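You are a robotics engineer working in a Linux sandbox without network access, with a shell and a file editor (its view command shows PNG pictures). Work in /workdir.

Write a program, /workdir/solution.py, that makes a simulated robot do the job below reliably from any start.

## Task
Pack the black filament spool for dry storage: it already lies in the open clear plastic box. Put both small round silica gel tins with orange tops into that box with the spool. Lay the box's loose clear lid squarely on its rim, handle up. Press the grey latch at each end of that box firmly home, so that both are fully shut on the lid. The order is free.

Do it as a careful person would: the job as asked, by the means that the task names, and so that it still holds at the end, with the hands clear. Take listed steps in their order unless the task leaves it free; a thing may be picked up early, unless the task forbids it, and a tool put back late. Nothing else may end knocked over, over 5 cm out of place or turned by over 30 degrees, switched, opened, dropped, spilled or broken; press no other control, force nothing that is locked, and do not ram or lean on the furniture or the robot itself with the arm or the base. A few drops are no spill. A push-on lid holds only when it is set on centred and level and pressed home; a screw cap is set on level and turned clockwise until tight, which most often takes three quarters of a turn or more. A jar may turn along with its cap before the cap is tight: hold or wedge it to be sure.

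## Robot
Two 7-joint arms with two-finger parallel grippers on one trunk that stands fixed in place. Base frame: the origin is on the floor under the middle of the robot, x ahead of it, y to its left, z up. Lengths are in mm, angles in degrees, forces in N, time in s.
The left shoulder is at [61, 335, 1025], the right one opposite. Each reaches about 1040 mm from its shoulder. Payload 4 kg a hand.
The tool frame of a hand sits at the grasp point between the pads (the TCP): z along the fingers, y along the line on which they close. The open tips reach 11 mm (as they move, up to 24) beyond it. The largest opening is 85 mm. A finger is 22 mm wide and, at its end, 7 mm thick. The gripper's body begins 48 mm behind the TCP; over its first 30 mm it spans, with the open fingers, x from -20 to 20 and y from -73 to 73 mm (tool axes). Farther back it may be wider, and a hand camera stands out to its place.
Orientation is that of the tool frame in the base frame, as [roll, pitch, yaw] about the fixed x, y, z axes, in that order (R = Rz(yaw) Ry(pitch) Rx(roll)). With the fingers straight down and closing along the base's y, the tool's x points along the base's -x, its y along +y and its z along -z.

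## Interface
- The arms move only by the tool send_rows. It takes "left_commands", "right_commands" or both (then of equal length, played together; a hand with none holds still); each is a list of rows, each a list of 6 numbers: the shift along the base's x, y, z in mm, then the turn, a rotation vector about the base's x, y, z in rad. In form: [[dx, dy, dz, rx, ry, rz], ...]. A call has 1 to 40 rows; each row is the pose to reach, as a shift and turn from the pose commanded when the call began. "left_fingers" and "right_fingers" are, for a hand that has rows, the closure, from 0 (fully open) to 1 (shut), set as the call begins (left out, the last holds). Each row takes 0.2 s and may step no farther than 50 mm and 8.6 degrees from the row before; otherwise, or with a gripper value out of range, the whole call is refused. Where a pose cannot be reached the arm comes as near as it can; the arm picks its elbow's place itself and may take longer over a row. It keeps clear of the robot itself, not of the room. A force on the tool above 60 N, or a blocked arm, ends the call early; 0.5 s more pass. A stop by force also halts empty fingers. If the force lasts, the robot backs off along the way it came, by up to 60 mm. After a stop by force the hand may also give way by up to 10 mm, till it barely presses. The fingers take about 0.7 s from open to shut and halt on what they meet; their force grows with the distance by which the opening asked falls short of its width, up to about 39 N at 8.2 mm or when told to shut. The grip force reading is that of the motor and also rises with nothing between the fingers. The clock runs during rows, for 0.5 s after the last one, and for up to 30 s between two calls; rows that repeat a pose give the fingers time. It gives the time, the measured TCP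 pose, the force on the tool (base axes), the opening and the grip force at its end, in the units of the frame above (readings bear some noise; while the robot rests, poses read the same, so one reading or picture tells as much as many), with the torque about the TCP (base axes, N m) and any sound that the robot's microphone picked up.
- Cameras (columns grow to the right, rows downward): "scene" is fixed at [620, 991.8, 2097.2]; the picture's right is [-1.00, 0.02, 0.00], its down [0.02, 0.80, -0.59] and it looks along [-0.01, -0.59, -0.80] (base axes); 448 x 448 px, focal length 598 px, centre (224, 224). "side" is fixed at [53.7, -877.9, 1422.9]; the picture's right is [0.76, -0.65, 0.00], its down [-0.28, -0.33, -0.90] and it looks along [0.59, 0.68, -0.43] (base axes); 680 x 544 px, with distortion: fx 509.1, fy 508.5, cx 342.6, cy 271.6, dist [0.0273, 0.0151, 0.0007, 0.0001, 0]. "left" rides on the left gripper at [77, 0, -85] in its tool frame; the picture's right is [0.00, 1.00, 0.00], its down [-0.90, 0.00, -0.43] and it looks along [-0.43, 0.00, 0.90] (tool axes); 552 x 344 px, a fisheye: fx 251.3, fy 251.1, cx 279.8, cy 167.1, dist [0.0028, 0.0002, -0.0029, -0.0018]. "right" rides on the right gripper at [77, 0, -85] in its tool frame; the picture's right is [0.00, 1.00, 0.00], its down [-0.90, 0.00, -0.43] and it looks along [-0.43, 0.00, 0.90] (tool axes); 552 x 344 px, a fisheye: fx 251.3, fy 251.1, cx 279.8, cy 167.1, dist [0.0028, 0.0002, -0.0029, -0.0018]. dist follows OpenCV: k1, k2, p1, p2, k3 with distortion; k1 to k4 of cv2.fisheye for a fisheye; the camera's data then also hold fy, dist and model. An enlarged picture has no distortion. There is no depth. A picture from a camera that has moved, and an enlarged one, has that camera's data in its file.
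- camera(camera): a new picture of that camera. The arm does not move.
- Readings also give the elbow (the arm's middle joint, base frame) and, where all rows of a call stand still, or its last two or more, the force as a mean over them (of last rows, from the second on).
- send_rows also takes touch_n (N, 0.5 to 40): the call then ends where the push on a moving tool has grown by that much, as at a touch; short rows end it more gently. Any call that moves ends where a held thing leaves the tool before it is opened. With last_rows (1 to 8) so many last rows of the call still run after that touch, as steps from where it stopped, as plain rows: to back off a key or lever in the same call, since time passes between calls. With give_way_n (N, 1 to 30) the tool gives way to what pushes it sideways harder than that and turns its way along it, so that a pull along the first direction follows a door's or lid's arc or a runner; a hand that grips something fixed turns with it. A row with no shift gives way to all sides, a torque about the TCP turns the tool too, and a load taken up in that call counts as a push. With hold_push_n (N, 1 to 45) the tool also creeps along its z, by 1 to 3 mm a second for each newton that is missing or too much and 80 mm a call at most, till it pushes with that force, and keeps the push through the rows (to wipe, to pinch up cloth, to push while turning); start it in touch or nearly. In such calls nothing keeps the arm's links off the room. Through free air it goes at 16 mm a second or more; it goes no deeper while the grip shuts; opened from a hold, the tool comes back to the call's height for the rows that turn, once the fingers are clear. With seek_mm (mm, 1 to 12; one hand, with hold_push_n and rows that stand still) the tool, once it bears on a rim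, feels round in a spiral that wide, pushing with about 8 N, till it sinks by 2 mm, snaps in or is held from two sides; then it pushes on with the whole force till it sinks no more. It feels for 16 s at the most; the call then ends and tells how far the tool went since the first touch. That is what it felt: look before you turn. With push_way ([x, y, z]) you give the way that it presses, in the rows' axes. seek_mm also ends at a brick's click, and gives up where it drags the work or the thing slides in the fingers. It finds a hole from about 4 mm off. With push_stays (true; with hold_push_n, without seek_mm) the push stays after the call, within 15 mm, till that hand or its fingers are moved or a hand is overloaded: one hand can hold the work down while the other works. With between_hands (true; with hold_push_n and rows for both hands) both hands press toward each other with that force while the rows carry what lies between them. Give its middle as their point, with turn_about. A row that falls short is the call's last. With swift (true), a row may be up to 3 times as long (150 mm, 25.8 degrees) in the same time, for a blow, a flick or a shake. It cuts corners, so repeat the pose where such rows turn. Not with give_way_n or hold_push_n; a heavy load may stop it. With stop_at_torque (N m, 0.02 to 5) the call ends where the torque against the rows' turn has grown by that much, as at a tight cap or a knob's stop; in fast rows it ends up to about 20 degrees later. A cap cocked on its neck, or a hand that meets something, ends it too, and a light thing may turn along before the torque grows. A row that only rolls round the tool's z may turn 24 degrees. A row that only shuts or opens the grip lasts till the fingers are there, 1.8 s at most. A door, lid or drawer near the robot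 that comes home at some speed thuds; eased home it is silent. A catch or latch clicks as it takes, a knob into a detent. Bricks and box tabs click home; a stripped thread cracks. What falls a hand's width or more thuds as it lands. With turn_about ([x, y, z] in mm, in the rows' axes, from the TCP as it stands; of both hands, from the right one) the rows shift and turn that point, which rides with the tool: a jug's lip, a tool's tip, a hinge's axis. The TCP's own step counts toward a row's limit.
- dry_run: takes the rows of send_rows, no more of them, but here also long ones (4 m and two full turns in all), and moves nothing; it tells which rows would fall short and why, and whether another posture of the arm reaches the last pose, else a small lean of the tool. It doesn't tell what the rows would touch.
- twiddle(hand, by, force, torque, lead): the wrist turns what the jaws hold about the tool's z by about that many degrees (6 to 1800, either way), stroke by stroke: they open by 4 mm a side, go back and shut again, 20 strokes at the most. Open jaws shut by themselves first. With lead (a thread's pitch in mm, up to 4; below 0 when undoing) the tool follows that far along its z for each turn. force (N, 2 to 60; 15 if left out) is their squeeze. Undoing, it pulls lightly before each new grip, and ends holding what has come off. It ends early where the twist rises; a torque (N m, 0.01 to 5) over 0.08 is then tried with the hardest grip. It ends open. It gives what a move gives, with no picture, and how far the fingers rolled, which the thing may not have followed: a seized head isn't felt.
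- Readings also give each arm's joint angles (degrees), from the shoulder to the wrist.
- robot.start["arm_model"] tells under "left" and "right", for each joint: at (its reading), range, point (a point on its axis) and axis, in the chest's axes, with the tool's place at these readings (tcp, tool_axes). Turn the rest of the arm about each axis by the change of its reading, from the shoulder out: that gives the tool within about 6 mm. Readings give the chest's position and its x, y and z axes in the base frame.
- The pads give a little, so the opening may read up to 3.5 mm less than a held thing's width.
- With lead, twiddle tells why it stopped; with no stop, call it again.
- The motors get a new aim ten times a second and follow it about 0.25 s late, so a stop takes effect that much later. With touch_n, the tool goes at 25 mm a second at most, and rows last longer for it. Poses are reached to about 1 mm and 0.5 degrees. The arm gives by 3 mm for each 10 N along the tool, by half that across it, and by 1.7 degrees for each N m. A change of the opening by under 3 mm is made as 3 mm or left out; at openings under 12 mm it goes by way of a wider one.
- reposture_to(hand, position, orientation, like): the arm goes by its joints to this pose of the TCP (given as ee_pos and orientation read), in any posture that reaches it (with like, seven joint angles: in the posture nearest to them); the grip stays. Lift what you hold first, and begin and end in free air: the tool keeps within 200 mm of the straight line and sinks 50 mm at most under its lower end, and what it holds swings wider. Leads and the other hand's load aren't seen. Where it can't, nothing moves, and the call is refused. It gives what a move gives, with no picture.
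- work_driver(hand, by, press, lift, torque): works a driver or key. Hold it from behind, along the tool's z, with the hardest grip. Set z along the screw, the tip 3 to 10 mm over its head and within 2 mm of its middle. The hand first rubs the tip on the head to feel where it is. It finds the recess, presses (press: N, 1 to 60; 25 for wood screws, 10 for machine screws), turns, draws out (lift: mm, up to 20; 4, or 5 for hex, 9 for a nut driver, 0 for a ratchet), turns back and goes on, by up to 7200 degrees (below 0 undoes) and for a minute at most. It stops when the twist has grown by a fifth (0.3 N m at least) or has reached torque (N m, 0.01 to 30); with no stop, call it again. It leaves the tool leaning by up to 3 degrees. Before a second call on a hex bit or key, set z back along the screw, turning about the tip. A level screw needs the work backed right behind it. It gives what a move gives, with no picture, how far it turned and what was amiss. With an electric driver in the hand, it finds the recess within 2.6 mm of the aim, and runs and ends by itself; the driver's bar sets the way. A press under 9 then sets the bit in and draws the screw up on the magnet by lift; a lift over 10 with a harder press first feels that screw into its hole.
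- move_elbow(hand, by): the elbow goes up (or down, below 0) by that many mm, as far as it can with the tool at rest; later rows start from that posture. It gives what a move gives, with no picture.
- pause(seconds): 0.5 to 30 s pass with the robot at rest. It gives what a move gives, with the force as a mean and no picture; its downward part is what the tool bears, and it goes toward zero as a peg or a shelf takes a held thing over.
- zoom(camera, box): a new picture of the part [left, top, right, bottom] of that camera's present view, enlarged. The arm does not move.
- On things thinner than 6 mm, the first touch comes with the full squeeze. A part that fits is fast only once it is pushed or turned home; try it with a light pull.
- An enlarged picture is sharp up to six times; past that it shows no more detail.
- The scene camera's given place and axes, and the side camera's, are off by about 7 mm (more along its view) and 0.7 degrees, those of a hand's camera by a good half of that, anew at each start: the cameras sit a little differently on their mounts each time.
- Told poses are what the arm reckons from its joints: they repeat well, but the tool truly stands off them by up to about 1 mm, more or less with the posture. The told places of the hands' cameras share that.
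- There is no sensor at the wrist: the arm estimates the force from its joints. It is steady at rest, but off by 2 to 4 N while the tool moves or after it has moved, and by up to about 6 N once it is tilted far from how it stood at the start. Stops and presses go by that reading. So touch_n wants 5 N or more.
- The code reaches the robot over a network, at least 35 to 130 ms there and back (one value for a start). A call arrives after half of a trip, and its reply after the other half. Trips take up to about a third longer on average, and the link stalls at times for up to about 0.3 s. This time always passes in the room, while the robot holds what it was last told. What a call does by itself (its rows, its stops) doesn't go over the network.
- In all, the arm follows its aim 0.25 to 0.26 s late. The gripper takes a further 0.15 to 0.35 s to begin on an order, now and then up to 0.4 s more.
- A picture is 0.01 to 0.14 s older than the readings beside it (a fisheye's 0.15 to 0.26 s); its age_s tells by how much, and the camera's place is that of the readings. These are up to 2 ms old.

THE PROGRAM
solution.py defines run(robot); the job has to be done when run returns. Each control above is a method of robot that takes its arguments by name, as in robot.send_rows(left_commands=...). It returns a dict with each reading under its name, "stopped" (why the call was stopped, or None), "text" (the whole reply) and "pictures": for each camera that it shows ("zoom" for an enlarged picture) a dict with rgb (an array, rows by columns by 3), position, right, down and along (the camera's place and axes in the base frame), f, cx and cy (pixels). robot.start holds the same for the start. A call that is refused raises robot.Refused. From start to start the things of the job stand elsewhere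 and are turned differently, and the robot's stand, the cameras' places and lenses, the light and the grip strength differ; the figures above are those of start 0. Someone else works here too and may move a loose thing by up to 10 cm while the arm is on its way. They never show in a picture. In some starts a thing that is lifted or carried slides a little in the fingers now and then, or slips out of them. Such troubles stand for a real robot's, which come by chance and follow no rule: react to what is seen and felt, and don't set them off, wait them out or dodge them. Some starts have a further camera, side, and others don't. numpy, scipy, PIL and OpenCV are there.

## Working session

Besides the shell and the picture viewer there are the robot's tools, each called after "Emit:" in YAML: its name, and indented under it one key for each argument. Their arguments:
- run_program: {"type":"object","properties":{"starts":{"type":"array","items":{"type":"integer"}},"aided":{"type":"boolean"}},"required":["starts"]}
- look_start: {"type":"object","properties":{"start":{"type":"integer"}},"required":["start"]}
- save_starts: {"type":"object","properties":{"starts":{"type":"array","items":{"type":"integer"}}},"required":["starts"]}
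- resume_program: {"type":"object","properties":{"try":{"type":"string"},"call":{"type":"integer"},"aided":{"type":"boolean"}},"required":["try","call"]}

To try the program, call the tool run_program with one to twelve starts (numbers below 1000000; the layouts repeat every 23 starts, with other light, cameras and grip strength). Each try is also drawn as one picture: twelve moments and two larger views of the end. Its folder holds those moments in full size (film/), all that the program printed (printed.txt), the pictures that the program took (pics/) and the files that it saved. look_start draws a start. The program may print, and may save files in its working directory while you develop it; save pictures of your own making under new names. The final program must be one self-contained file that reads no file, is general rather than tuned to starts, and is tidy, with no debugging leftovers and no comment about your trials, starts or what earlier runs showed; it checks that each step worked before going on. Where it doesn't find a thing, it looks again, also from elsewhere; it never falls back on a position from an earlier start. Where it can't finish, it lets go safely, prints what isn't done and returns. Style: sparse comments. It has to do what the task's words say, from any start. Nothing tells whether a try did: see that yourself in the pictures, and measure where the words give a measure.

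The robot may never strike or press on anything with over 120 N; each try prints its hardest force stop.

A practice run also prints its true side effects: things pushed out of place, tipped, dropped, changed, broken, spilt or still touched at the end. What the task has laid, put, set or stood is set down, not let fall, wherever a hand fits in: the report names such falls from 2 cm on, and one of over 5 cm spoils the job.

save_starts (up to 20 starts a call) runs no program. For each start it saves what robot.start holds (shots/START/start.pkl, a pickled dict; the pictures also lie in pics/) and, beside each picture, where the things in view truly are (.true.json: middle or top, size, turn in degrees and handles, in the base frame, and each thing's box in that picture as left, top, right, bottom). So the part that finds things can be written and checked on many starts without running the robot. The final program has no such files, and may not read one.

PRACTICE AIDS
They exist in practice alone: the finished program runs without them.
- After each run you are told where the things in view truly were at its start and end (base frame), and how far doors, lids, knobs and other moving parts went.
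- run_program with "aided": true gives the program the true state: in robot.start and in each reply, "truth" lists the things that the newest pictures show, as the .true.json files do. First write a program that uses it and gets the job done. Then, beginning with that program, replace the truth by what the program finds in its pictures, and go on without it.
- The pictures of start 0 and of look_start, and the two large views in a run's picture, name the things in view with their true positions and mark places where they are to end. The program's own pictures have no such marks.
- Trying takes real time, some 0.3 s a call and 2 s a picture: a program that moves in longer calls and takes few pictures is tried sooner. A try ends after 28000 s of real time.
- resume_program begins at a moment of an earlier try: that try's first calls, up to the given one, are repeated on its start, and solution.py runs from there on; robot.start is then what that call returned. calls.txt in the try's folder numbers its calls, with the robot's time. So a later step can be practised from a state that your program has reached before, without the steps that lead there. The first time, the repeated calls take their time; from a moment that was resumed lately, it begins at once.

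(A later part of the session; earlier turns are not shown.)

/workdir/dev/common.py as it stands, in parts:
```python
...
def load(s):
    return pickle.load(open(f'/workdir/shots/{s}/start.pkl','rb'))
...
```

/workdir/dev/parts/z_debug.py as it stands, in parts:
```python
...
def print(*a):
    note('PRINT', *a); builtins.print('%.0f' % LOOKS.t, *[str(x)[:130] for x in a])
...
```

```bash
cd /workdir/dev; cat parts/b_vision.py
```

```text
GREY = np.float32([99.5, 94, 103])
ON_A_PLANE, ON_A_RIM = (100, 100, 0.001, 0.001, 0.001, 30), (100, 100, 3, 0.7, 0.7, 30)
NUDGES = [pose(*(0.01 * unit).reshape(2, 3)) for unit in np.eye(6)]


def block(x, y, z, frame=np.eye(4), opaque=False):
    """A block from its ranges in a frame: its pose, its half size and whether it is opaque."""
    low, high = np.array([x, y, z], float).T
    return frame @ pose((low + high) / 2), abs(high - low) / 2, opaque


def latch_blocks(end, angle):
    frame = latch_frame(end, angle)
    return [block((-LATCH_HALF, LATCH_HALF), (-3, 1), (-2, 53), frame, True),
            block((-LATCH_HALF, LATCH_HALF), (-3, 16), (49, 53), frame, True),
            block((-60, 60), (-12, -3), (44, 48), frame, True)]


def box_blocks(angles):
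    (x, y), z = BOX_HALF - 1.2, (RIM - 6, RIM - 1)
    bars = [block((s * x, s * (x - 8.5)), (-y, y), z) for s in (-1, 1)]
    bars += [block((-x, x), (s * y, s * (y - 8.5)), z) for s in (-1, 1)]
    return bars + [b for end in (-1, 1) for b in latch_blocks(end, angles[end])]


def handle_blocks():
    y = (HANDLE_Y - 4, HANDLE_Y + 4)
    return [block((-40, 40), y, (HANDLE_Z - 3, HANDLE_Z + 3))] + [block((s * 45, s * 53), y, (LID_TOP, 36)) for s in (-1, 1)]


def lid_blocks():
    (x, y), blocks = LID_HALF, []
    for s in (-1, 1):
        blocks += [block((s * 156, s * 170.3), (-212, 212), (16, 21)), block((-x, x), (s * 199, s * 212.5), (17, 22)),
                   block((-x, x), (s * (y - 3.5), s * y), (2, LID_TOP))]
        blocks += [block((s * (x - 6), s * x), (t * 212, t * y), (2, LID_TOP)) for t in (-1, 1)]
    return blocks


def crosses(eye, points, blocks):
    """Whether the sight line to each point meets one of the blocks: before the point, and anywhere."""
    before, anywhere = np.zeros((2, len(points)), bool)
    for frame, half, _ in blocks:
        start = apply(inverse(frame), eye)
        way = apply(inverse(frame), points) - start + 1e-9
        ends = np.stack([(-half - start) / way, (half - start) / way])
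        enter, leave = ends.min(0).max(1), ends.max(0).min(1)
        anywhere |= enter < leave
        before |= (enter < leave) & (enter < 1)
    return before, anywhere


def silhouette(blocks, eye, spacing=8.0):
    """Points on the blocks' outlines as seen from the eye: place, direction, way inward and opacity."""
    parts = []
    for frame, half, opaque in blocks:
        local = apply(inverse(frame), eye)
        for axis, first, second in itertools.product(range(3), (-1, 1), (-1, 1)):
            corner = half * np.roll([0, first, second], axis)
            if half[axis] >= spacing and (local * corner > corner ** 2).sum() == 1:
                count = int(2 * half[axis] / spacing)
                along = (np.arange(count) - (count - 1) / 2)[:, None] * spacing * frame[:3, axis]
                inward = -frame[:3, :3] @ corner / np.linalg.norm(corner)
                parts.append(np.c_[apply(frame, corner) + along, np.tile([*frame[:3, axis], *inward, opaque], (count, 1))])
    points, ways, inward, opaque = np.split(np.concatenate(parts), [3, 6, 9], axis=1)
    opaque = opaque[:, 0] > 0
    sight = points - eye
    outward = np.cross(ways, sight)
    outward *= -np.sign((outward * inward).sum(1, keepdims=True)) / np.linalg.norm(outward, axis=1, keepdims=True)
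    before, anywhere = crosses(eye, points + 1.5 * outward, [b for b in blocks if b[2]])
    shown = ~np.where(opaque, anywhere, before)
    return points[shown], ways[shown], -outward[shown], opaque[shown]


class Mount:
    """How a camera sits off its told place: shift and turn, with what is expected of them and how firmly."""

    def __init__(self, shift, turn):
        self.offset, self.expected = np.zeros((2, 6))
        self.firmness = np.diag(np.repeat([shift, turn], 3) ** -2.0) * 5

    def use_fingers(self, view):
        """Takes in where the light strips on the open fingers lie in a hand camera's picture."""
        for side in (-1, 1):
            strip = np.array([11, side * 46.2, -8.6])
            y, z = np.meshgrid(np.arange(-88, 89) / 4, np.arange(-168, 169) / 4)
            pixels = view.pixels(apply(inverse(CAMERA), strip + np.stack([0 * y, y, z], -1)))
            patch = sample(view.light, pixels)

            def edge(size, axis, inside, outside):
                mean = cv2.blur(patch, size)
                return np.sqrt(np.maximum(0, np.roll(mean, inside, axis) - np.roll(mean, outside, axis)))

            score = sum(edge((7, 131), 1, 7 * s, 16 * s) + 0.6 * edge((17, 7), 0, 65 * s, 75 * s) for s in (-1, 1))
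            score = cv2.GaussianBlur(score, (0, 0), 1.5)[80:-80, 20:-20]
            if score.max() > 1.5:
                seen = pixels[80:-80, 20:-20].reshape(-1, 2)[score.argmax()]
                told, *moved = (view.pixels(apply(inverse(CAMERA @ N), strip)) for N in [np.eye(4), *NUDGES])
                slopes = 100 * (np.array(moved) - told)
                firmness = self.firmness + 30 * slopes @ slopes.T
                self.expected = np.linalg.solve(firmness, self.firmness @ self.expected + 30 * slopes @ (seen - told))
                self.offset, self.firmness = self.expected, firmness


class View:
    """A picture with its camera. Clear plastic shows as a pull towards grey, a latch as a light patch."""

    def __init__(self, picture, mount, opening=None):
        self.picture, self.mount = picture, mount
        self.told = np.eye(4)
        self.told[:3] = np.array([picture[k] for k in ('right', 'down', 'along', 'position')], float).T
        self.free = np.zeros(picture['rgb'].shape[:2], np.uint8)
        self.free[3:-3, 3:-3] = 1
        if picture.get('model') == 'fisheye':
            rows, columns = np.indices(self.free.shape)
            self.free[np.hypot(columns - picture['cx'], rows - picture['cy']) > 1.06 * picture['f']] = 0
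        if opening is not None:
            for *centre, radius in hand_balls(opening):
                place = apply(inverse(CAMERA), centre)
                if place[2] > 20:
                    size = picture['f'] * np.arcsin(min(1.0, (radius + 4) / np.linalg.norm(place)))
                    cv2.circle(self.free, tuple(int(v) for v in self.pixels(place)), int(size), 0, -1)
        rgb = cv2.GaussianBlur(picture['rgb'].astype(np.float32), (0, 0), 0.7)
        self.rgb = rgb * np.float32(85 / max(np.median(rgb.mean(-1)[self.free > 0]), 5))
        tint = self.rgb - GREY
        tint -= 0.2 * tint.mean(-1, keepdims=True)
        self.veil = -np.log(np.linalg.norm(tint, axis=-1) + 12)
        self.light = np.log(self.rgb.min(-1) + 15)
        self.orange = (self.rgb[..., 0] - self.rgb[..., 2]) / (self.rgb[..., 0] + self.rgb[..., 2] + 30)

    @property
    def pose(self):
        return self.told @ pose(*self.mount.offset.reshape(2, 3))

    def pixels(self, local):
        """Where points that are given in the camera's frame lie in the picture."""
        picture, (x, y, z) = self.picture, np.moveaxis(local, -1, 0)
        if picture.get('model') == 'fisheye':
            radius = np.hypot(x, y) + 1e-9
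            angle = np.minimum(np.arctan2(radius, z), 1.5)
            scale = angle * np.polyval([*picture['dist'][::-1], 1], angle ** 2) / radius
            x, y = x * scale, y * scale
        else:
            x, y = np.clip(np.array([x, y]) / np.maximum(z, 1), -1.5, 1.5)
            if picture.get('dist') is not None:
                (k1, k2, p1, p2, k3), r2 = picture['dist'], np.minimum(x * x + y * y, 1)
                gain = 1 + r2 * (k1 + r2 * (k2 + r2 * k3))
                x, y = x * gain + 2 * p1 * x * y + p2 * (r2 + 2 * x * x), y * gain + 2 * p2 * x * y + p1 * (r2 + 2 * y * y)
        return np.stack([picture['cx'] + picture['f'] * x, picture['cy'] + picture.get('fy', picture['f']) * y], -1) - 0.5

    def project(self, points):
        return self.pixels(apply(inverse(self.pose), points))


def sample(image, pixels):
    pixels = pixels.astype(np.float32)
    grid = pixels.reshape(len(pixels), -1, 2)
    return cv2.remap(image, grid, None, cv2.INTER_LINEAR).reshape(pixels.shape[:-1] + image.shape[2:])


class Edges:
    """How well a thing's outlines meet the edges in a view, for small changes of the thing's and the camera's pose."""

    def __init__(self, view, blocks, at, blur, reach):
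        to_camera = inverse(view.pose) @ at
        points, ways, inward, opaque = silhouette(blocks, inverse(to_camera)[:3, 3])
        local = apply(to_camera, points)
        pixels = view.pixels(local)
        tangents = view.pixels(apply(to_camera, points + ways)) - pixels
        normals = tangents[:, ::-1] * (1, -1) / (np.linalg.norm(tangents, axis=1, keepdims=True) + 1e-9)
        normals *= np.sign((normals * (view.pixels(apply(to_camera, points + inward)) - pixels)).sum(1, keepdims=True))
        offsets = np.arange(-reach, reach + 0.1, 0.5)
        grid = (pixels[:, None, None] + np.array([-3, -1, 1, 3])[:, None, None] * tangents[:, None, None]
                + offsets[:, None] * normals[:, None, None])
        values = np.where(opaque[:, None], sample(view.light, grid).mean(1), sample(view.veil, grid).mean(1))
        steps = gaussian_filter1d(values, 2 * blur, order=1, mode='nearest') * 5 * blur
        free = minimum_filter1d(sample(view.free, pixels[:, None] + offsets[:, None] * normals[:, None]), 7, mode='nearest')
        weights = np.where(opaque, 2.0, 1.0) * np.minimum(1, 2.5 * np.linalg.norm(tangents, axis=1))
        self.table = steps / np.hypot(steps, 0.3) * free * weights[:, None]
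        self.weights, self.reach, self.pixels = weights * free[:, len(offsets) // 2], reach, pixels
        moved = [apply(to_camera @ N, points) for N in NUDGES] + [apply(inverse(N), local) for N in NUDGES]
        self.slopes = 100 * ((view.pixels(np.array(moved)) - pixels) * normals).sum(-1).T

    def read(self, offsets):
        """The match of each point at these offsets, and its slope."""
        place = np.clip(2 * (offsets + self.reach), 0, self.table.shape[1] - 1.001)
        index, rows = place.astype(int), np.arange(len(self.table))
        low, high = self.table[rows, index], self.table[rows, index + 1]
        return low + (place - index) * (high - low), 2 * (high - low)


def match(view, blocks, at, least=100.0):
    """The share of the outlines in view that meets edges; it counts for less where under least of them is in view."""
    edges = Edges(view, blocks, at, 1.0, 5)
    return edges.table[:, 10].sum() / max(edges.weights.sum(), least)


def snap(views, blocks, at, span, turn):
    """The pose with the best match among shifts of up to span and turns of up to turn."""
    shifts = np.linspace(-span, span, 2 * int(span / 3) + 1)
    grid = np.array(list(itertools.product(shifts, shifts, np.linspace(-turn, turn, 2 * int(turn / 0.8) + 1))))
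    scores = 0
    for view in views:
        edges = Edges(view, blocks, at, 1.5, 30)
        scores = scores + edges.read(grid @ edges.slopes[:, [0, 1, 5]].T)[0].sum(1)
    x, y, yaw = grid[np.argmax(scores)]
    return at @ flat(x, y, 0, yaw)


def refine(views, blocks, at, play=ON_A_PLANE, calibrate=False):
    """Fits the thing's pose within its play; with calibrate, also the mount of the camera that took the views."""
    mount, strain = views[0].mount, np.zeros(12)
    firmness = block_diag(np.diag(np.array(play) ** -2.0), mount.firmness if calibrate else 1e9 * np.eye(6))
    strain[6:] = (mount.offset - mount.expected) * calibrate
    for blur in (2.0, 1.2, 0.8):
        edges, change = [Edges(view, blocks, at, blur, 10) for view in views], np.zeros(12)
        curvature = firmness + sum(e.slopes.T * e.weights @ e.slopes for e in edges) / (2 * blur ** 2)
        for _ in range(20):
            pull = sum(e.read(e.slopes @ change)[1] @ e.slopes for e in edges)
            change += np.linalg.solve(curvature, pull - firmness @ (strain + change))
        strain += change
        at = at @ pose(change[:3], change[3:6])
        mount.offset = mount.offset + change[6:] * calibrate
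    return at


def plan_view(view, image, centre, half, step):
    """The image as it lies on the level plane through centre, x along the columns; also what of it is in view."""
    line = np.arange(-(half // step), half // step + 1) * step
    points = np.stack(np.broadcast_arrays(line, line[:, None], 0.0), -1) + centre
    pixels = view.project(points)
    return sample(image, pixels), sample(view.free, pixels) > 0, points


def search(view, blocks, z, level, centre, half, yaws=range(0, 180, 2)):
    """Likely poses at height z of a thing that is much alike at both ends and has its main outline at that level."""
    step, size, fields = 4.0, 85, []
    centre = np.array([*centre[:2], level])
    for image in (view.veil, view.light):
        plan, free, points = plan_view(view, image, centre, half + size * step, step)
        slope = np.stack(np.gradient(cv2.GaussianBlur(plan, (0, 0), 0.8))[::-1], -1)
        fields.append(slope / np.hypot(np.linalg.norm(slope, axis=-1, keepdims=True), 0.1) * minimum_filter(free, 5)[..., None])
    fields, eye, scores = np.concatenate(fields, -1).astype(np.float32), view.pose[:3, 3], []
    for yaw in yaws:
        at = flat(*centre[:2], z, yaw)
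        edge, _, inward, opaque = silhouette(blocks, apply(inverse(at), eye))
        rays = apply(at, [edge, edge + inward]) - eye
        edge, inner = ((eye + rays * (level - eye[2]) / rays[..., 2:] - centre) / step)[..., :2]
        columns, rows = np.clip(np.rint(edge).astype(int) + size, 0, 2 * size).T
        kernel = np.zeros((2 * size + 1, 2 * size + 1, 2, 2), np.float32)
        np.add.at(kernel, (rows, columns, opaque.astype(int)),
                  (inner - edge) / np.linalg.norm(inner - edge, axis=1, keepdims=True) * (1 + opaque[:, None]))
        scores.append(cv2.matchTemplate(fields, kernel.reshape(len(kernel), -1, 4), cv2.TM_CCORR))
    best, points = np.argmax(scores, 0), points[size:-size, size:-size]
    return [flat(*points[p][:2], z, yaws[best[p]]) for p in peaks(np.max(scores, 0), 0, 9)[:5]]


def fit(views, blocks, at, span=9.0):
    return refine(views, blocks, snap(views, blocks, at, span, span / 5.5))


def best_match(view, blocks, poses, least=100.0):
    """The best of the likely poses, once fitted, and its match."""
    found = [fit([view], blocks, at, 12) for at in poses]
    return max(((at, match(view, blocks, at, least)) for at in found), key=lambda f: f[1], default=(None, 0.0))


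def ring(inner, outer, step, sectors=1):
    """Averaging kernels for the sectors of a ring."""
    line = np.arange(-(outer // step), outer // step + 1) * step
    radius, sector = np.hypot(line, line[:, None]), (bearing((line, line[:, None])) + 180) * sectors // 360 % sectors
    kernels = [((radius >= inner) & (radius <= outer) & (sector == k)).astype(np.float32) for k in range(sectors)]
    return [k / k.sum() for k in kernels]


def peaks(score, least, spacing):
    rows, columns = np.nonzero((score >= least) & (score == cv2.dilate(score, np.ones((spacing, spacing)))))
    return sorted(zip(rows, columns), key=lambda p: -score[p])


def find_tins(view, centre, half):
    """Orange discs in silver rings at the height of centre: their middles and scores, the best first."""
    plan, free, points = plan_view(view, view.orange, centre, half, 2.0)
    plan = np.where(free, plan, 0.15).astype(np.float32)
    inside = np.min([cv2.filter2D(plan, -1, k) for k in ring(0, 13, 2.0, 4)], 0)
    around = np.sort([cv2.filter2D(plan, -1, k) for k in ring(19, 23, 2.0, 8)], 0)
    score, found = np.where(free, inside - around[-2], 0), []
    for peak in peaks(score, 0.08, 19)[:6]:
        place = points[peak]
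        for _ in range(3):
            patch, _, near = plan_view(view, view.orange, place, 21, 0.5)
            share = np.clip((patch - around[4][peak]) / (inside[peak] - around[4][peak]) * 2 - 0.5, 0, 1)
            share *= np.linalg.norm(near - place, axis=-1) < 20
            place = (near * share[..., None]).sum((0, 1)) / share.sum()
        found.append((place, float(score[peak])))
    return found


def find_overturned(view, centre, half):
    """Silver patches of a tin's size: their middles, their scores and, for one on its edge, the heading of its axis."""
    level, found = view.rgb.mean(-1), []
    hue = np.linalg.norm(view.rgb / (level[..., None] + 1) - GREY / GREY.mean(), axis=-1)
    silver = np.clip(2 - hue / 0.12, 0, 1) * np.clip(level / 25 - 1.5, 0, 1)
    plan, free, points = plan_view(view, silver, centre, half, 2.0)
    plan = np.where(free, plan, 0.5).astype(np.float32)
    around = np.sort([cv2.filter2D(plan, -1, k) for k in ring(30, 36, 2.0, 8)], 0)[-3:].mean(0)
    score = cv2.filter2D(plan, -1, ring(0, 10, 2.0)[0]) - around
    for peak in peaks(score, 0.6, 25):
        place = points[peak]
        for _ in range(3):
            patch, _, near = plan_view(view, silver, place, 30, 1.0)
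            share = (patch * (np.linalg.norm(near - place, axis=-1) < 30)).ravel() ** 2
            place = share @ near.reshape(-1, 3) / share.sum()
        variances, axes = np.linalg.eigh(np.cov(near.reshape(-1, 3)[:, :2].T, aweights=share))
        narrow, wide = np.sqrt(variances)
        note('patch', place[:2], score[peak], narrow, wide, bearing(axes[:, 0]), share.sum() / (4 * np.pi * narrow * wide))  # DEBUG
        if narrow > 4 and 8.5 < wide < 14.2 and share.sum() > 10.5 * narrow * wide:
            found.append((place, float(score[peak]), bearing(axes[:, 0]) if narrow < 0.75 * wide else None))
    return found


def find_spool(view, box):
    """The middle of the darkest disc of the spool's size in the box."""
    plan, free, points = plan_view(view, np.log(view.rgb.max(-1) + 15), apply(box, (0, 0, SPOOL_TOP)), 280, 4.0)
    plan = np.where(free, plan, np.median(plan)).astype(np.float32)
    score = sum(sign * cv2.filter2D(plan, -1, ring(*radii, 4.0)[0]) for sign, radii in ((1, (105, 117)), (-1, (60, 95))))
    fits = np.all(abs(apply(inverse(box), points)[..., :2]) < FLOOR_HALF + 12 - SPOOL_RADIUS, axis=-1)
    return points[fits][score[fits].argmax()]
```

```bash
cd /workdir/dev; sed -n 246,262p parts/d_job.py; cat brief.py; cat harness.py; cat h_tin4.py; cat t_s2.py; cat e_spill.py; ls /workdir; ls /workdir/tries | tail -30
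```

```text
            self.stowed.append(Tin(apply(place @ inverse(pick), tin.foot), 1.0, tin.axis, upright=False))
        arm.move(drawn_back(place, place[2, 3] + 90), out, step=30)

    def pack_tins(self):
        """Moves a tin that is still outside. Tells whether both are in the box."""
        tins = self.survey_tins()
        outside = [tin for tin in tins if not self.eyes.in_box(tin.foot)]
        self.stands += [tin.foot for tin in outside if tin.upright]
        outside.sort(key=lambda tin: (tin.upright, -self.depth(tin.foot) - abs(apply(inverse(self.eyes.box), tin.foot)[1])))
        for tin in outside:
            route = self.tin_route(tin, [other for other in tins if other is not tin])
            if route:
                self.move_tin(route, tin)
                return False
        if outside or len(tins) < 2:
            raise Impasse('a tin is out of reach' if outside else 'a tin was not found')
        return True
import sys,glob,re
pat=sys.argv[2] if len(sys.argv)>2 else 'PRINT|box fit|lid fit|lid route|tin route|seat|touched|lidded|press|cpu|thud|left the'
for d in sorted(glob.glob(f'/workdir/runs/{sys.argv[1]}*')):
    print('==',d.split('/')[-1])
    for l in open(d+'/log.txt'):
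        if re.search(pat,l) and 'look#' not in l or 'look#' in pat and 'look#' in l: print(l.rstrip()[:int(sys.argv[3]) if len(sys.argv)>3 else 135])
# offline planner harness
import sys, time, numpy as np, importlib.util, os
from common import *
os.chdir('/tmp')
spec=importlib.util.spec_from_file_location('sol','/workdir/solution.py'); S=importlib.util.module_from_spec(spec); spec.loader.exec_module(S)
globals().update({k:v for k,v in vars(S).items() if not k.startswith('__') and k!='print'})
np.set_printoptions(suppress=True,precision=1,linewidth=170,legacy='1.25')
class R:
    def __init__(s,n): s.start=load(n)
BOX={0:(800,100,0),1:(750,100,0),8:(750,150,0),10:(800,150,0),4:(495,566,45)}
def job(n):
    j=S.Job(R(n)); x,y,a=BOX[n]; j.eyes.box=S.flat(x,y,S.DESK,a); j.eyes.spool=S.apply(j.eyes.box,(8,-108,66)); j.stands=[S.apply(j.eyes.box,(-220,350,11))]
    return j
from harness import *
for n in map(int,sys.argv[1:]):
    j=job(n); B=j.eyes.box
    print('box',BOX[n])
    for (x,y),o in (((-220,350),(-220,280)),((-217,456),(-220,280)),((-220,280),(-215,170)),((-220,280),(-24,126)),((-212,200),(-24,126)),((-218,140),(-24,126)),((-208,102),(-24,126))):
        t=time.time(); tin=Tin(apply(B,(x,y,11)),.5); other=[Tin(apply(B,(*o,0)),.5)]; s=''
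        for k in range(4):
            r=j.tin_route(tin,other)
            if r is None: s+=' -----'; break
            p=r.poses[-2]@inverse(r.poses[3]); f=apply(p,tin.foot); l=apply(inverse(B),f)
            s+=' | %s%3.0f l%2.0f %s>(%d,%d)'%(r.arm.side[0],r.cost,180-tilt_of(r.poses[3]),'P' if r.posture is not None else ' ',l[0],l[1])
            if j.eyes.in_box(f): break
            tin=Tin(f,.5)
        print((x,y),s,'%.0fs'%(time.time()-t),flush=True)
from harness import *
from meas import loadpic
import glob,re
out=[]
S.note=lambda *a: out.append(a)
for d in sorted(glob.glob('/workdir/runs/'+sys.argv[1]+'*')):
    log=open(d+'/log.txt').read()
    m=re.search(r'box fit \w+ <(\S+) (\S+) \S+ \|(\S+)>',log); B=flat(float(m[1]),float(m[2]),DESK,float(m[3]))
    tags=[l.split()[4] for l in log.split('\n') if 'look#' in l]
    fs=sorted(f for f in glob.glob(d+'/pics/*.png') if '/000_' not in f)
    for f,tag in zip(fs,tags):
        if not tag.endswith('.views') or 'closed' in tag or 'lid' in tag: continue
        v=View(loadpic(f),Mount(3,.3),85); del out[:]
        c=np.array([*v.pose[:2,3],DESK+23])
        r=find_overturned(v,c,300)
        for a in out:
            l=apply(inverse(B),(*a[1],0))
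            ok=any(np.allclose(p[:2],a[1]) for p,_ in r)
            if l[0]>-250 and (ok or len(sys.argv)>2): print(d[-8:],f[-12:-4],'OK ' if ok else '   ',a[1].round(),l[:2].round(),np.round(a[2:],2).tolist())

SPILLS = [0]
def SPILL(job, arm, route, tin):
    if not job.eyes.in_box(route.poses[-2][:3, 3]) or SPILLS[0] >= NSPILL or job.depth(tin.foot) < 70: return
    SPILLS[0] += 1
    T = shifted(arm.aim, 35 * UP)
    lean = 180 - tilt_of(T)
    if tin.axis is None:
        G = T @ pose(turn=(0, -(65 if lean < 15 else 60) * (1 if lean < 15 else -1), 0))
        a, b = (T @ pose(turn=(0, s * 62, 0)) for s in (1, -1))
        G = min((a, b), key=lambda G: G[2, 2] - 0.002 * hand_clearance(G[None], 50, job.obstacles())[0])
    else:
        G = max((T @ pose(turn=(s * 50, 0, 0)) for s in (1, -1)), key=lambda G: hand_clearance(G[None], 50, job.obstacles())[0])
    note('SPILL', T, G, 180 - tilt_of(G))
    try:
        arm.move(T, G, step=25, rest=2)
    except Trouble as t:
        note('spill', t)
    arm.follow([arm.aim] * 5, opening=74)
    arm.move(shifted(arm.aim, 60 * UP)); arm.move(shifted(T, 80 * UP)); arm.load = None; arm.trail = [route.poses[0]]
    raise Trouble('spilled')
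NSPILL = 2
def run(robot, whole=run):
    Job.close_box = lambda self: True
    whole(robot)
dev
pics
runs
shots
solution.py
start0ls: cannot access '/workdir/tries': No such file or directory
```

```bash
cd /workdir/dev; ls ../runs | tail -22; python3 brief.py 029 'PRINT|tin route|grasp|placed|>> call|spill|SPILL' 170
```

```text
025_start9
026_start9
027_start9
028_start100
028_start101
028_start102
028_start103
028_start104
028_start105
028_start106
028_start107
028_start108
028_start109
028_start110
028_start111
029_start0
029_start12
029_start4
029_start8
030_start0
031_start0
032_start0
== 029_start0
   27 tin route left 33.7 None [[<579.0 489.9 765.9 |15.0> 10.0] [<656.7 493.1 765.9 |15.0> 10.0]]
   49 grasp 46.5 <580.9 491.0 766.0 |15.2> [-0.11 -0.58 1.03]
   53   >> call 18 [] stopped in row 4 (left hand): the force on the tool changed by as much as was as
   53 placed 46.5 [-0.06 -0.49 2.82] [-0.30 -1.00 1.50]
   70 tin route left 8.1 None [[<654.9 492.0 766.9 |22.5> 20.0] [<820.5 223.0 770.9 |15.0> 20.0]]
   87 grasp 47.6 <654.1 492.2 766.9 |22.3> [-0.66 -0.28 0.82]
   89 SPILL <654.3 491.9 836.9 |22.5> <654.3 491.9 836.9 |22.5> 42.0
   96 PRINT The left arm fell short of its goal.
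  102 PRINT While backing off, the left arm fell short of its goal.
  105 PRINT While backing off, the left arm fell short of its goal.
  106 PRINT The left arm fell short of its goal.
  107 PRINT While backing off, the left arm fell short of its goal.
  108 PRINT The left arm fell short of its goal.
  121 tin route left 38.7 [24.8 30.9 69 80 -38.0 71 28.4] [[<605.8 477.5 766.9 |15.0> 20.0] [<732.7 494.3 766.9 |0.0> 20.0]]
  141 grasp 47.2 <606.2 478.1 767.0 |15.1> [-0.51 -1.02 0.72]
  146 placed 46.9 [1.29 0.07 1.95] [1.30 -1.70 4.1]
  162 tin route left 24.6 [1.11 41.9 53 58 -58 77 59] [[<733.8 496.0 767.0 |-15.0> 30.0] [<844.1 177.5 771.0 |-30.0> 30.0]]
  179 grasp 47.9 <733.3 495.9 766.9 |-14.8> [-0.01 -1.32 0.06]
  180 SPILL <733.8 496.0 837.0 |-15.0> <733.8 496.0 837.0 |-15.0> 32.0
  187 PRINT The left arm fell short of its goal.
  192 PRINT While backing off, the left arm fell short of its goal.
  205 tin route left 9.4 None [[<704.8 502.5 766.9 |7.5> 20.0] [<819.9 223.1 770.9 |15.0> 20.0]]
  218 grasp 46.5 <703.6 502.7 767.5 |7.3> [-1.00 -1.50 0.82]
  229 placed 46.5 [-0.35 0.55 -0.95] [0.70 -1.70 0.50]
  238 tin route left 51 [73 25.8 89 100 -34.1 52 15.8] [[<571.8 272.5 767.0 |7.5> 30.0] [<730.5 494.4 767.0 |0.0> 30.0]]
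  261 grasp 47.9 <574.2 274.5 767.1 |7.4> [0.08 -0.79 0.10]
  267   >> call 116 [] stopped in row 15 (left hand): the arm was blocked (upper arm on something outsi
  267 PRINT The left arm stopped: stopped in row 15 (left hand): the arm was blocked (upper arm on something outside); the commanded pose is now the measured one.
  282 tin route left 35.2 None [[<573.5 274.7 767.0 |-15.0> 30.0] [<730.4 495.5 767.0 |-15.0> 30.0]]
  301 grasp 46.9 <573.7 276.9 767.6 |-15.0> [-1.39 -0.61 0.38]
  310   >> call 132 [] stopped in row 4 (left hand): the force on the tool changed by as much as was as
  310 placed 46.9 [-0.73 -0.26 3.4] [0.40 -1.70 1.10]
  326 tin route left 16.1 None [[<729.7 495.2 767.0 |-15.0> 30.0] [<868.6 177.6 771.0 |-30.0> 30.0]]
  340 grasp 46.9 <730.1 496.3 766.9 |-15.1> [-0.23 -0.98 0.18]
  352 placed 46.9 [0.51 1.23 -1.54] [-0.50 -1.10 -0.30]
== 029_start12
   23 tin route left 38.5 [33.0 28.2 74 83 -28.8 79 10.1] [[<528.4 450.9 765.9 |30.0> 10.0] [<688.3 496.9 765.9 |-15.0> 10.0]]
   48 grasp 48.1 <528.1 449.4 766.0 |30.2> [0.92 -0.08 -1.27]
   54   >> call 18 [] stopped in row 4 (left hand): the force on the tool changed by as much as was as
   54 placed 48.1 [-0.16 -0.24 3.3] [0.60 -0.30 -0.60]
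   71 tin route left 16.5 None [[<686.3 499.1 766.9 |-15.0> 20.0] [<797.3 224.8 770.9 |15.0> 20.0]]
   85 grasp 48.1 <685.9 499.3 767.9 |-15.1> [0.87 0.92 0.78]
   87 SPILL <685.8 498.4 836.9 |-15.0> <685.8 498.4 836.9 |-15.0> 42.0
   93 PRINT The left arm fell short of its goal.
   97 PRINT While backing off, the left arm fell short of its goal.
  110 tin route left 2.01 None [[<659.1 508.4 765.9 |15.0> 10.0] [<723.5 225.5 769.9 |15.0> 10.0]]
  124 grasp 48.1 <657.8 506.7 766.7 |15.1> [-0.13 2.02 1.85]
  125 SPILL <657.9 506.4 835.9 |15.0> <657.9 506.4 835.9 |15.0> 52
  132 PRINT The left arm fell short of its goal.
  136 PRINT While backing off, the left arm fell short of its goal.
  139 PRINT While backing off, the left arm fell short of its goal.
  140 PRINT The left arm fell short of its goal.
  141 PRINT While backing off, the left arm fell short of its goal.
  142 PRINT The left arm fell short of its goal.
  154 tin route left 12.6 [-1.65 35.4 28.9 54 -14.1 84 -12.8] [[<636.7 501.5 765.9 |37.5> 10.0] [<723.8 225.6 769.9 |15.0> 10.0]]
  172 grasp 46.3 <633.6 499.6 767.1 |37.4> [-1.23 0.54 1.12]
  183 placed 46.3 [0.70 -0.23 2.12] [-0.30 0.30 2.40]
  192 tin route left 48.4 None [[<528.2 252.1 767.0 |30.0> 30.0] [<684.5 497.4 767.0 |-15.0> 30.0]]
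  212 grasp 48.1 <531.8 250.6 766.9 |30.1> [0.41 -0.01 -1.40]
  222   >> call 99 [] stopped in row 3 (left hand): the force on the tool changed by as much as was as
  222 placed 46.3 [0.78 -0.59 13.9] [3.0 -0.60 -1.80]
  272 tin route left 28.2 None [[<679.7 498.8 768.7 |62.9> 10.0] [<724.6 152.8 772.7 |-45.0> 10.0]]
  286 grasp 22.1 <679.8 498.8 769.5 |62.7> [-0.69 -0.66 0.20]
  299 placed 22.1 [0.17 -0.15 -1.41] [0.40 -0.60 -1.10]
== 029_start4
   18 tin route left 17.5 None [[<92.1 658.4 765.9 |-15.0> 10.0] [<173.8 803.2 765.9 |-15.0> 10.0]]
   40 grasp 48.0 <91.2 658.5 765.6 |-15.1> [0.40 0.82 0.76]
   46   >> call 16 [] stopped in row 4 (left hand): the force on the tool changed by as much as was as
   46 placed 48.0 [-0.26 0.19 2.92] [-0.70 1.40 1.70]
   63 tin route left 2.37 None [[<176.1 803.0 764.1 |82.5> 0.00] [<371.6 617.1 768.1 |75.0> 0.00]]
   76 grasp 47.6 <175.0 801.0 764.4 |82.5> [0.32 0.21 3.3]
   77 SPILL <174.9 801.0 834.1 |82.5> <174.9 801.0 834.1 |82.5> 62
   84 PRINT The left arm fell short of its goal.
   88 PRINT While backing off, the left arm fell short of its goal.
   89 PRINT While backing off, the left arm fell short of its goal.
   92 PRINT The left arm fell short of its goal.
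   95 PRINT While backing off, the left arm fell short of its goal.
   96 PRINT The left arm fell short of its goal.
   98 PRINT While backing off, the left arm fell short of its goal.
   99 PRINT The left arm fell short of its goal.
  101 PRINT While backing off, the left arm fell short of its goal.
  102 PRINT The left arm fell short of its goal.
  104 PRINT While backing off, the left arm fell short of its goal.
  105 PRINT The left arm fell short of its goal.
  107 PRINT While backing off, the left arm fell short of its goal.
  108 PRINT The left arm fell short of its goal.
  109 PRINT While backing off, the left arm fell short of its goal.
  110 PRINT The left arm fell short of its goal.
  112 PRINT While backing off, the left arm fell short of its goal.
  113 PRINT The left arm fell short of its goal.
  114 PRINT While backing off, the left arm fell short of its goal.
  115 PRINT The left arm fell short of its goal.
  117 PRINT While backing off, the left arm fell short of its goal.
  118 PRINT The left arm fell short of its goal.
  119 PRINT While backing off, the left arm fell short of its goal.
  120 PRINT While backing off, the left arm fell short of its goal.
  121 PRINT The left arm fell short of its goal.
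  122 PRINT While backing off, the left arm fell short of its goal.
  123 PRINT While backing off, the left arm fell short of its goal.
  124 PRINT The left arm fell short of its goal.
  125 PRINT While backing off, the left arm fell short of its goal.
  126 PRINT The left arm fell short of its goal.
  127 PRINT While backing off, the left arm fell short of its goal.
  128 PRINT While backing off, the left arm fell short of its goal.
  129 PRINT The left arm fell short of its goal.
  129 PRINT While backing off, the left arm fell short of its goal.
  142 tin route left 6.3 None [[<169.8 769.3 764.1 |105.0> 0.00] [<373.1 618.3 768.1 |75.0> 0.00]]
  156 grasp 46.4 <169.9 767.1 764.6 |104.9> [0.54 0.44 0.81]
  157 SPILL <169.5 767.1 834.1 |105.0> <169.5 767.1 834.1 |105.0> 62
  164 PRINT The left arm fell short of its goal.
  168 PRINT While backing off, the left arm fell short of its goal.
  169 PRINT While backing off, the left arm fell short of its goal.
  170 PRINT The left arm fell short of its goal.
  171 PRINT While backing off, the left arm fell short of its goal.
  172 PRINT The left arm fell short of its goal.
  174 PRINT While backing off, the left arm fell short of its goal.
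  175 PRINT The left arm fell short of its goal.
  177 PRINT While backing off, the left arm fell short of its goal.
  177 PRINT Not done: the tins are not both in the box.
== 029_start8
   24 tin route left 32.2 None [[<528.0 500.2 765.9 |90.0> 10.0] [<607.6 544.7 765.9 |90.0> 10.0]]
   46 grasp 48.0 <528.9 498.3 766.2 |89.9> [-1.21 1.02 -0.38]
   50   >> call 17 [] stopped in row 3 (left hand): the force on the tool changed by as much as was as
   50 placed 48.0 [-1.70 -0.90 13.7] [-5.3 -2.20 1.50]
   68 tin route left 3.3 None [[<602.7 543.8 766.9 |52.5> 20.0] [<746.3 299.3 770.9 |45.0> 20.0]]
   82 grasp 47.6 <604.6 544.5 767.2 |52.4> [0.38 0.17 -0.93]
   84 SPILL <603.1 543.2 836.9 |52.5> <603.1 543.2 836.9 |52.5> 42.0
   91 PRINT The left arm fell short of its goal.
   95 PRINT While backing off, the left arm fell short of its goal.
   98 PRINT While backing off, the left arm fell short of its goal.
   98 PRINT The left arm fell short of its goal.
  100 PRINT While backing off, the left arm fell short of its goal.
  101 PRINT The left arm fell short of its goal.
  103 PRINT While backing off, the left arm fell short of its goal.
  104 PRINT The left arm fell short of its goal.
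  106 PRINT While backing off, the left arm fell short of its goal.
  107 PRINT The left arm fell short of its goal.
  119 tin route left 10.4 [3.3 27.3 35.4 69 -14.0 78 -8.3] [[<575.7 506.2 765.9 |37.5> 10.0] [<722.7 276.5 769.9 |30.0> 10.0]]
  142 grasp 48.0 <575.1 505.6 766.2 |37.4> [-1.33 0.31 0.37]
  153 placed 48.0 [0.70 0.05 0.32] [-0.60 -0.30 0.00]
  169 tin route left 39.9 [49.8 25.1 90 96 -35.0 67 29.9] [[<524.8 430.8 766.9 |15.0> 20.0] [<683.7 547.5 766.9 |0.0> 20.0]]
  189 grasp 46.4 <525.5 429.9 766.7 |15.0> [0.97 -0.81 0.83]
  195   >> call 87 [] stopped in row 4 (left hand): the force on the tool changed by as much as was as
  195 placed 46.4 [-0.04 0.01 2.85] [-2.20 -0.30 -0.30]
  212 tin route left 12.2 None [[<683.6 550.4 766.9 |-15.0> 20.0] [<746.6 205.2 770.9 |-45.0> 20.0]]
  226 grasp 48.0 <683.7 549.4 766.6 |-14.8> [0.58 0.05 1.26]
  227 SPILL <683.5 550.0 836.9 |-15.0> <683.5 550.0 836.9 |-15.0> 42.0
  234 PRINT The left arm fell short of its goal.
  238 PRINT While backing off, the left arm fell short of its goal.
  252 tin route left 5.5 None [[<654.6 557.6 766.9 |7.5> 20.0] [<746.8 205.4 770.9 |-45.0> 20.0]]
  264 grasp 48.0 <654.7 556.4 766.8 |7.7> [-0.86 -0.03 -0.14]
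  268   >> call 123 ['heard: thud'] stopped in row 7 (left hand): the held thing left the tool; the commanded pose i
  268 PRINT The left arm stopped: stopped in row 7 (left hand): the held thing left the tool; the commanded pose is now the measured one.
  318 PRINT A tin was not found.
  362 PRINT A tin was not found.
  364 PRINT Not done: the tins are not both in the box.
```

```bash
cd /workdir/runs/028_start100; ls; head -c 1500 calls.txt; cd ../; python3 - <<'E'
import pickle
s=pickle.load(open('/workdir/shots/0/start.pkl','rb'))
print(s['arm_model']['left']['range'], s['arm_model']['left']['at'])
print(s['arm_model']['left']['axis'])
print(s['arm_model']['left']['point'])
E
```

```text
calls.txt
film
film.png
log.txt
looks.json
pics
printed.txt
solution.py
1 0.1 s camera
2 11.1 s reposture_to
3 12.5 s send_rows
4 12.7 s camera
5 16.1 s send_rows
6 16.2 s camera
7 21.8 s send_rows
8 25.2 s send_rows
9 25.3 s camera
10 34.0 s send_rows
11 34.1 s camera
12 37.3 s send_rows
13 37.4 s camera
14 41.1 s send_rows
15 43.5 s send_rows
16 45.1 s send_rows
17 52.9 s send_rows
18 53.1 s camera
19 56.5 s send_rows
20 58.7 s send_rows
21 60.9 s send_rows
22 64.3 s send_rows
23 65.3 s send_rows
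24 68.7 s send_rows
25 68.8 s camera
26 70.8 s camera
27 74.6 s send_rows
28 74.7 s camera
29 80.1 s send_rows
30 80.2 s camera
31 83.4 s send_rows
32 83.5 s camera
33 87.2 s send_rows
34 89.7 s send_rows
35 91.3 s send_rows
36 99.1 s send_rows
37 99.2 s camera
38 102.6 s send_rows
39 104.8 s send_rows
40 107.0 s send_rows
41 110.5 s send_rows
42 111.3 s send_rows
43 113.7 s send_rows
44 113.8 s camera
45 115.7 s camera
46 118.3 s camera
47 123.6 s send_rows
48 127.6 s send_rows
49 127.7 s camera
50 132.3 s send_rows
51 135.1 s send_rows
52 135.3 s camera
53 140.1 s send_rows
54 140.2 s camera
55 144.9 s send_rows
56 145.0 s camera
57 148.9 s send_rows
58 149.0 s camera
59 158.1 s reposture_to
60 160.5 s send_rows
61 160.7 s camera
62 161.8 s camera
63 164.4 s send_rows
64 168.9 s send_rows
65 171.1 s send_rows
66 173.3 s send_rows
67 181.9 s send_rows
68 185.2 s send_rows
69 185.3 s camera
70 188.1 s send_rows
71 190.6 s send_rows
72 199.2 s send_rows
73 200.8 s send_rows
74 203.1 s send_rows
75 204.5 s send_rows
76 205.7 s send_rows
77 209.8 s send_r[[-175.0, 175.0], [-126.0, 126.0], [-175.0, 175.0], [2.0, 145.0], [-175.0, 175.0], [-117.0, 117.0], [-175.0, 175.0]] [9.08, 1.4, -1.32, 75.56, -0.02, 103.13, 169.64]
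[[0.0, 0.0, -1.0], [0.1578, 0.9875, 0.0], [0.0241, -0.0039, 0.9997], [0.1804, 0.9836, -0.0006], [0.9582, -0.1757, 0.2257], [0.1805, 0.9836, -0.0008], [-0.0017, -0.0005, -1.0]]
[[60.0, 330.0, -128.4], [60.8, 335.3, 0.0], [66.9, 340.8, 210.3], [70.8, 333.7, 420.6], [269.4, 290.8, 467.7], [370.9, 272.1, 491.6], [370.6, 271.8, 324.1]]
```

```bash
cd /workdir/dev; cat e_at.py; python3 brief.py 028 'lid route|latch route|slide route|park' 110 | grep -v '^==' | cut -c1-100
```

```text
def run(robot):
    np.set_printoptions(suppress=True, precision=0, legacy='1.25')
    d = Drive(robot); L = Arm(d, 'left')
    builtins.print(L.joints, L.at[:3, 3], yaw_of(L.at), 180 - tilt_of(L.at), robot.start['left_elbow'], robot.start['text'][-300:])
    end = tool((574, 274, 781), 7.5, 30)
    chain = row_poses(L.aim, [end], 40); q = L.joints[None]
    for k in range(0, len(chain), 2):
        for T in chain[k:k + 2]: q = L.model.approach(q, T[None], 4)[0]
        s = d.play({L: chain[k:k + 2]})
        builtins.print(L.at[:3, 3], L.joints, q[0], str(s)[:60])
   16 park right [<403.2 -334.5 1190.0 |60.0> 338 None]
  114 park left [<495.0 329.3 1190.0 |0.0> 303 None]
  128 park left [<315.4 547.8 1190.0 |0.0> 319 None]
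  149 lid route right 40.7 [39.8 23.5 1.19 101 -114 -74 -4.0] [40 -1 0] [<567.8 -270.9 1090.0 |-127.
  206 park right [<403.2 -334.5 1190.0 |0.0> 388 None]
  218 latch route left 43.6 [1.18 50 77 81 -104 97 99]
  228 latch route right 13.7 None
   66 park right [<404.3 -333.4 1190.0 |60.0> 508 [8.9 1.01 18.7 80 -9.7 95 69]]
  143 lid route left 21.3 [35.4 25.3 3.1 96 -99 -36.0 147] [30 -1 0] [<700.7 131.1 1090.0 |-70.4> <7
  213 latch route left 18.1 [-123 50 -47.8 68 -28.2 86 104]
  223 latch route right 36.3 None
  284 latch route left 11.7 None
  289 latch route right 44.8 None
  300 latch route left 17.4 None
  306 latch route right 34.3 None
   13 park right [<403.0 -334.4 1190.0 |60.0> 350 None]
  107 park left [<500.5 335.4 1190.0 |0.0> 322 None]
  121 park left [<473.9 485.9 1190.0 |0.0> 348 None]
  141 lid route right 26.4 [-17.8 20.9 -51 112 -85 -55 -11.2] [20 -1 0] [<632.1 -309.1 1090.0 |-107.
  200 park right [<503.0 -334.4 1190.0 |0.0> 384 None]
  211 latch route left 43.6 [-1.80 53 73 70 -106 92 93]
  221 latch route right 14.2 None
  147 park right [<404.2 -333.3 1190.0 |60.0> 493 [8.3 1.02 18.0 80 -9.7 95 69]]
  168 lid route left 20.6 [34.1 25.4 1.39 96 81 36.8 -33.1] [30 -1 0] [<701.2 132.4 1090.0 |-70.2> <
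  226 latch route left 21.3 [-123 50 -47.0 68 -28.7 87 104]
  239 latch route right 36.9 None
   16 park right [<402.8 -334.6 1190.0 |60.0> 313 None]
  148 park left [<502.6 334.8 1190.0 |0.0> 343 None]
  162 park left [<476.0 485.3 1190.0 |0.0> 316 None]
  183 lid route right 41.8 [24.5 11.8 1.33 117 -97 -48.1 -8.3] [30 -1 0] [<586.9 -351.0 1090.0 |-115
  260 latch route left 33.7 [-5.2 43.4 55 75 -90 90 103]
  269 latch route right 6.7 None
   15 park right [<403.3 -334.2 1190.0 |60.0> 343 None]
  115 park left [<504.8 332.8 1190.0 |0.0> 302 None]
  128 park left [<401.8 615.6 1190.0 |60.0> 365 None]
  150 slide route right 19.1 None 15.0 [<738.0 -329.5 1090.0 |82.8> <806.0 -338.1 834.3 |82.8> <818.
  203 lid route right 4.6 None [10 -1 0] [<480.0 -489.6 1090.0 |-44.2> <480.0 -489.6 812.0 |-44.2> <
  255 park right [<503.3 -334.2 1190.0 |0.0> 395 None]
  268 latch route left 48.4 [-13.4 46.6 53 67 -91 93 102]
  276 latch route right 5.1 None
   57 park right [<403.5 -334.3 1190.0 |60.0> 605 [3.2 1.04 12.9 80 -9.6 95 68]]
  304 lid route left 18.2 None [30 -1 0] [<697.1 131.7 1090.0 |-70.5> <697.1 131.7 811.3 |-70.5> <74
  362 latch route left 18.5 [-123 50 -47.5 67 -28.1 87 104]
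  372 latch route right 35.2 None
   13 park right [<402.9 -334.2 1190.0 |60.0> 317 None]
  111 park left [<499.6 335.6 1190.0 |0.0> 344 None]
  125 park left [<320.0 554.1 1190.0 |0.0> 353 None]
  146 lid route right 41.7 [24.8 12.3 1.34 116 -98 -48.7 -8.2] [30 -1 0] [<588.3 -349.8 1090.0 |-115
  219 latch route left 35.7 [-5.8 43.6 54 74 -90 89 103]
  228 latch route right 6.0 None
   13 park right [<403.1 -334.3 1190.0 |60.0> 314 None]
  117 park left [<499.1 335.3 1190.0 |0.0> 345 None]
  131 park left [<472.6 485.8 1190.0 |0.0> 314 None]
  151 lid route right 41.7 [24.6 12.0 1.35 116 -98 -48.2 -8.2] [30 -1 0] [<587.6 -350.2 1090.0 |-115
  224 latch route left 34.2 [-5.3 43.2 55 75 -90 89 103]
  234 latch route right 6.9 None
   16 park right [<403.0 -334.4 1190.0 |60.0> 312 None]
  156 park right [<503.0 -334.4 1190.0 |0.0> 457 None]
  195 park right [<503.0 -334.4 1190.0 |0.0> 457 None]
  250 lid route right 37.2 None [20 -1 0] [<582.8 -359.4 1090.0 |-107.1> <582.8 -359.4 811.8 |-107.1
  312 park right [<503.0 -334.4 1190.0 |60.0> 402 None]
  326 latch route left 33.4 [-5.0 43.7 56 75 -91 90 103]
  333 latch route right 12.3 None
   16 park right [<403.3 -334.1 1190.0 |60.0> 317 None]
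  115 park left [<498.2 335.1 1190.0 |0.0> 344 None]
  129 park left [<471.6 485.6 1190.0 |0.0> 313 None]
  150 lid route right 41.7 [24.9 12.2 1.39 116 -98 -48.6 -8.2] [30 -1 0] [<587.9 -349.3 1090.0 |-115
  224 latch route left 35.1 [-5.8 43.5 54 74 -90 89 103]
  233 latch route right 5.9 None
   16 park right [<403.2 -334.4 1190.0 |60.0> 315 None]
  114 park left [<500.7 335.2 1190.0 |0.0> 342 None]
  128 park left [<474.2 485.7 1190.0 |0.0> 317 None]
  148 lid route right 41.3 [24.7 12.2 1.36 116 -98 -48.4 -8.1] [30 -1 0] [<588.7 -349.9 1090.0 |-115
  224 latch route left 34.5 [-5.5 43.5 55 75 -90 89 103]
  234 latch route right 6.3 None
```

```bash
cd /workdir/dev; cat h_lid.py; cat ../runs/032_start0/printed.txt | head -40; cat common.py | head -30
```

```text
from harness import *
for n,locs in ((8,[(-30,-480,83),(40,-500,90),(-90,-520,70),(-20,-500,-90),(60,-500,-90),(-20,-430,-90),(-100,-560,-90),(-20,-540,-40),(-20,-540,-140),(-155,-537,-3),(-155,-537,30)]),(0,[(-30,-480,83),(60,-500,-90),(-20,-430,-90),(-20,-590,-90)]),(4,[(-30,-480,83),(60,-500,-90),(-20,-430,-90),(-20,-590,-90),(-110,-500,-90)])):
    j=job(n); B=j.eyes.box
    for x,y,a in locs:
        j.eyes.lid=B@flat(x,y,0,a); t=time.time()
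        r=cheapest(arm.best_route(j.lid_routes(arm),j.obstacles()) for arm in j.arms)
        s=cheapest(arm.best_route(j.slide_routes(arm),j.obstacles()) for arm in j.arms)
        print(BOX[n],(x,y,a),'carry',r and (r.arm.side,round(r.cost),r.lean),'slide',s and (s.arm.side,round(s.cost),round(180-tilt_of(s.poses[2])),fmt(inverse(B)@s.poses[-2]@inverse(s.hold)),s.posture),'%.0fs'%(time.time()-t),flush=True)
[ 73.  24.  86. 100. -31.  50.  14.] [ 572.  273. 1080.] 7.199999999999999 30.000604593649115 [123.0, 163.0, 1406.1] _force: [-1.1, -0.2, 1.2]
right_moment: [0.06, -0.04, 0.02]
right_width: 85.0
right_gripper_force: 0.0
right_joint angles: [11.4, 0.7, 21.2, 80.3, -9.6, 95.3, 68.5]
right_elbow: [69.0, -334.0, 1444.9]
chest position: [0.0, -0.0, 1024.9]
chest axes: [[1.0, 0.0, 0.0], [0.0, 1.0, 0.0], [0.0, 0.0, 1.0]]
[ 572.  273. 1023.] [ 68.  26.  80. 107. -37.  41.  18.] [ 68.  26.  80. 107. -37.  41.  18.] None
[572. 273. 950.] [ 59.  28.  66. 115. -47.  29.  27.] [ 59.  29.  66. 115. -47.  29.  27.] None
[573. 273. 873.] [ 44.  32.  44. 120. -66.  14.  44.] [ 43.  32.  43. 120. -66.  14.  45.] None
[574. 274. 808.] [  38.   40.   38.  122. -113.   14.   89.] [  7.  36.  -7. 121. -66. -15.  50.] None
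[574. 273. 782.] [  41.   46.   42.  123. -120.   20.   93.] [  3.  41. -13. 122. -57. -20.  43.] None
import pickle, json, glob, numpy as np
def load(s):
    return pickle.load(open(f'/workdir/shots/{s}/start.pkl','rb'))
def truth(s):
    seen={}
    for f in glob.glob(f'/workdir/shots/{s}/pics/*.true.json'):
        for o in json.load(open(f))['things']:
            o=dict(o); o.pop('box',None); seen[json.dumps(o)]=o
    return list(seen.values())
```

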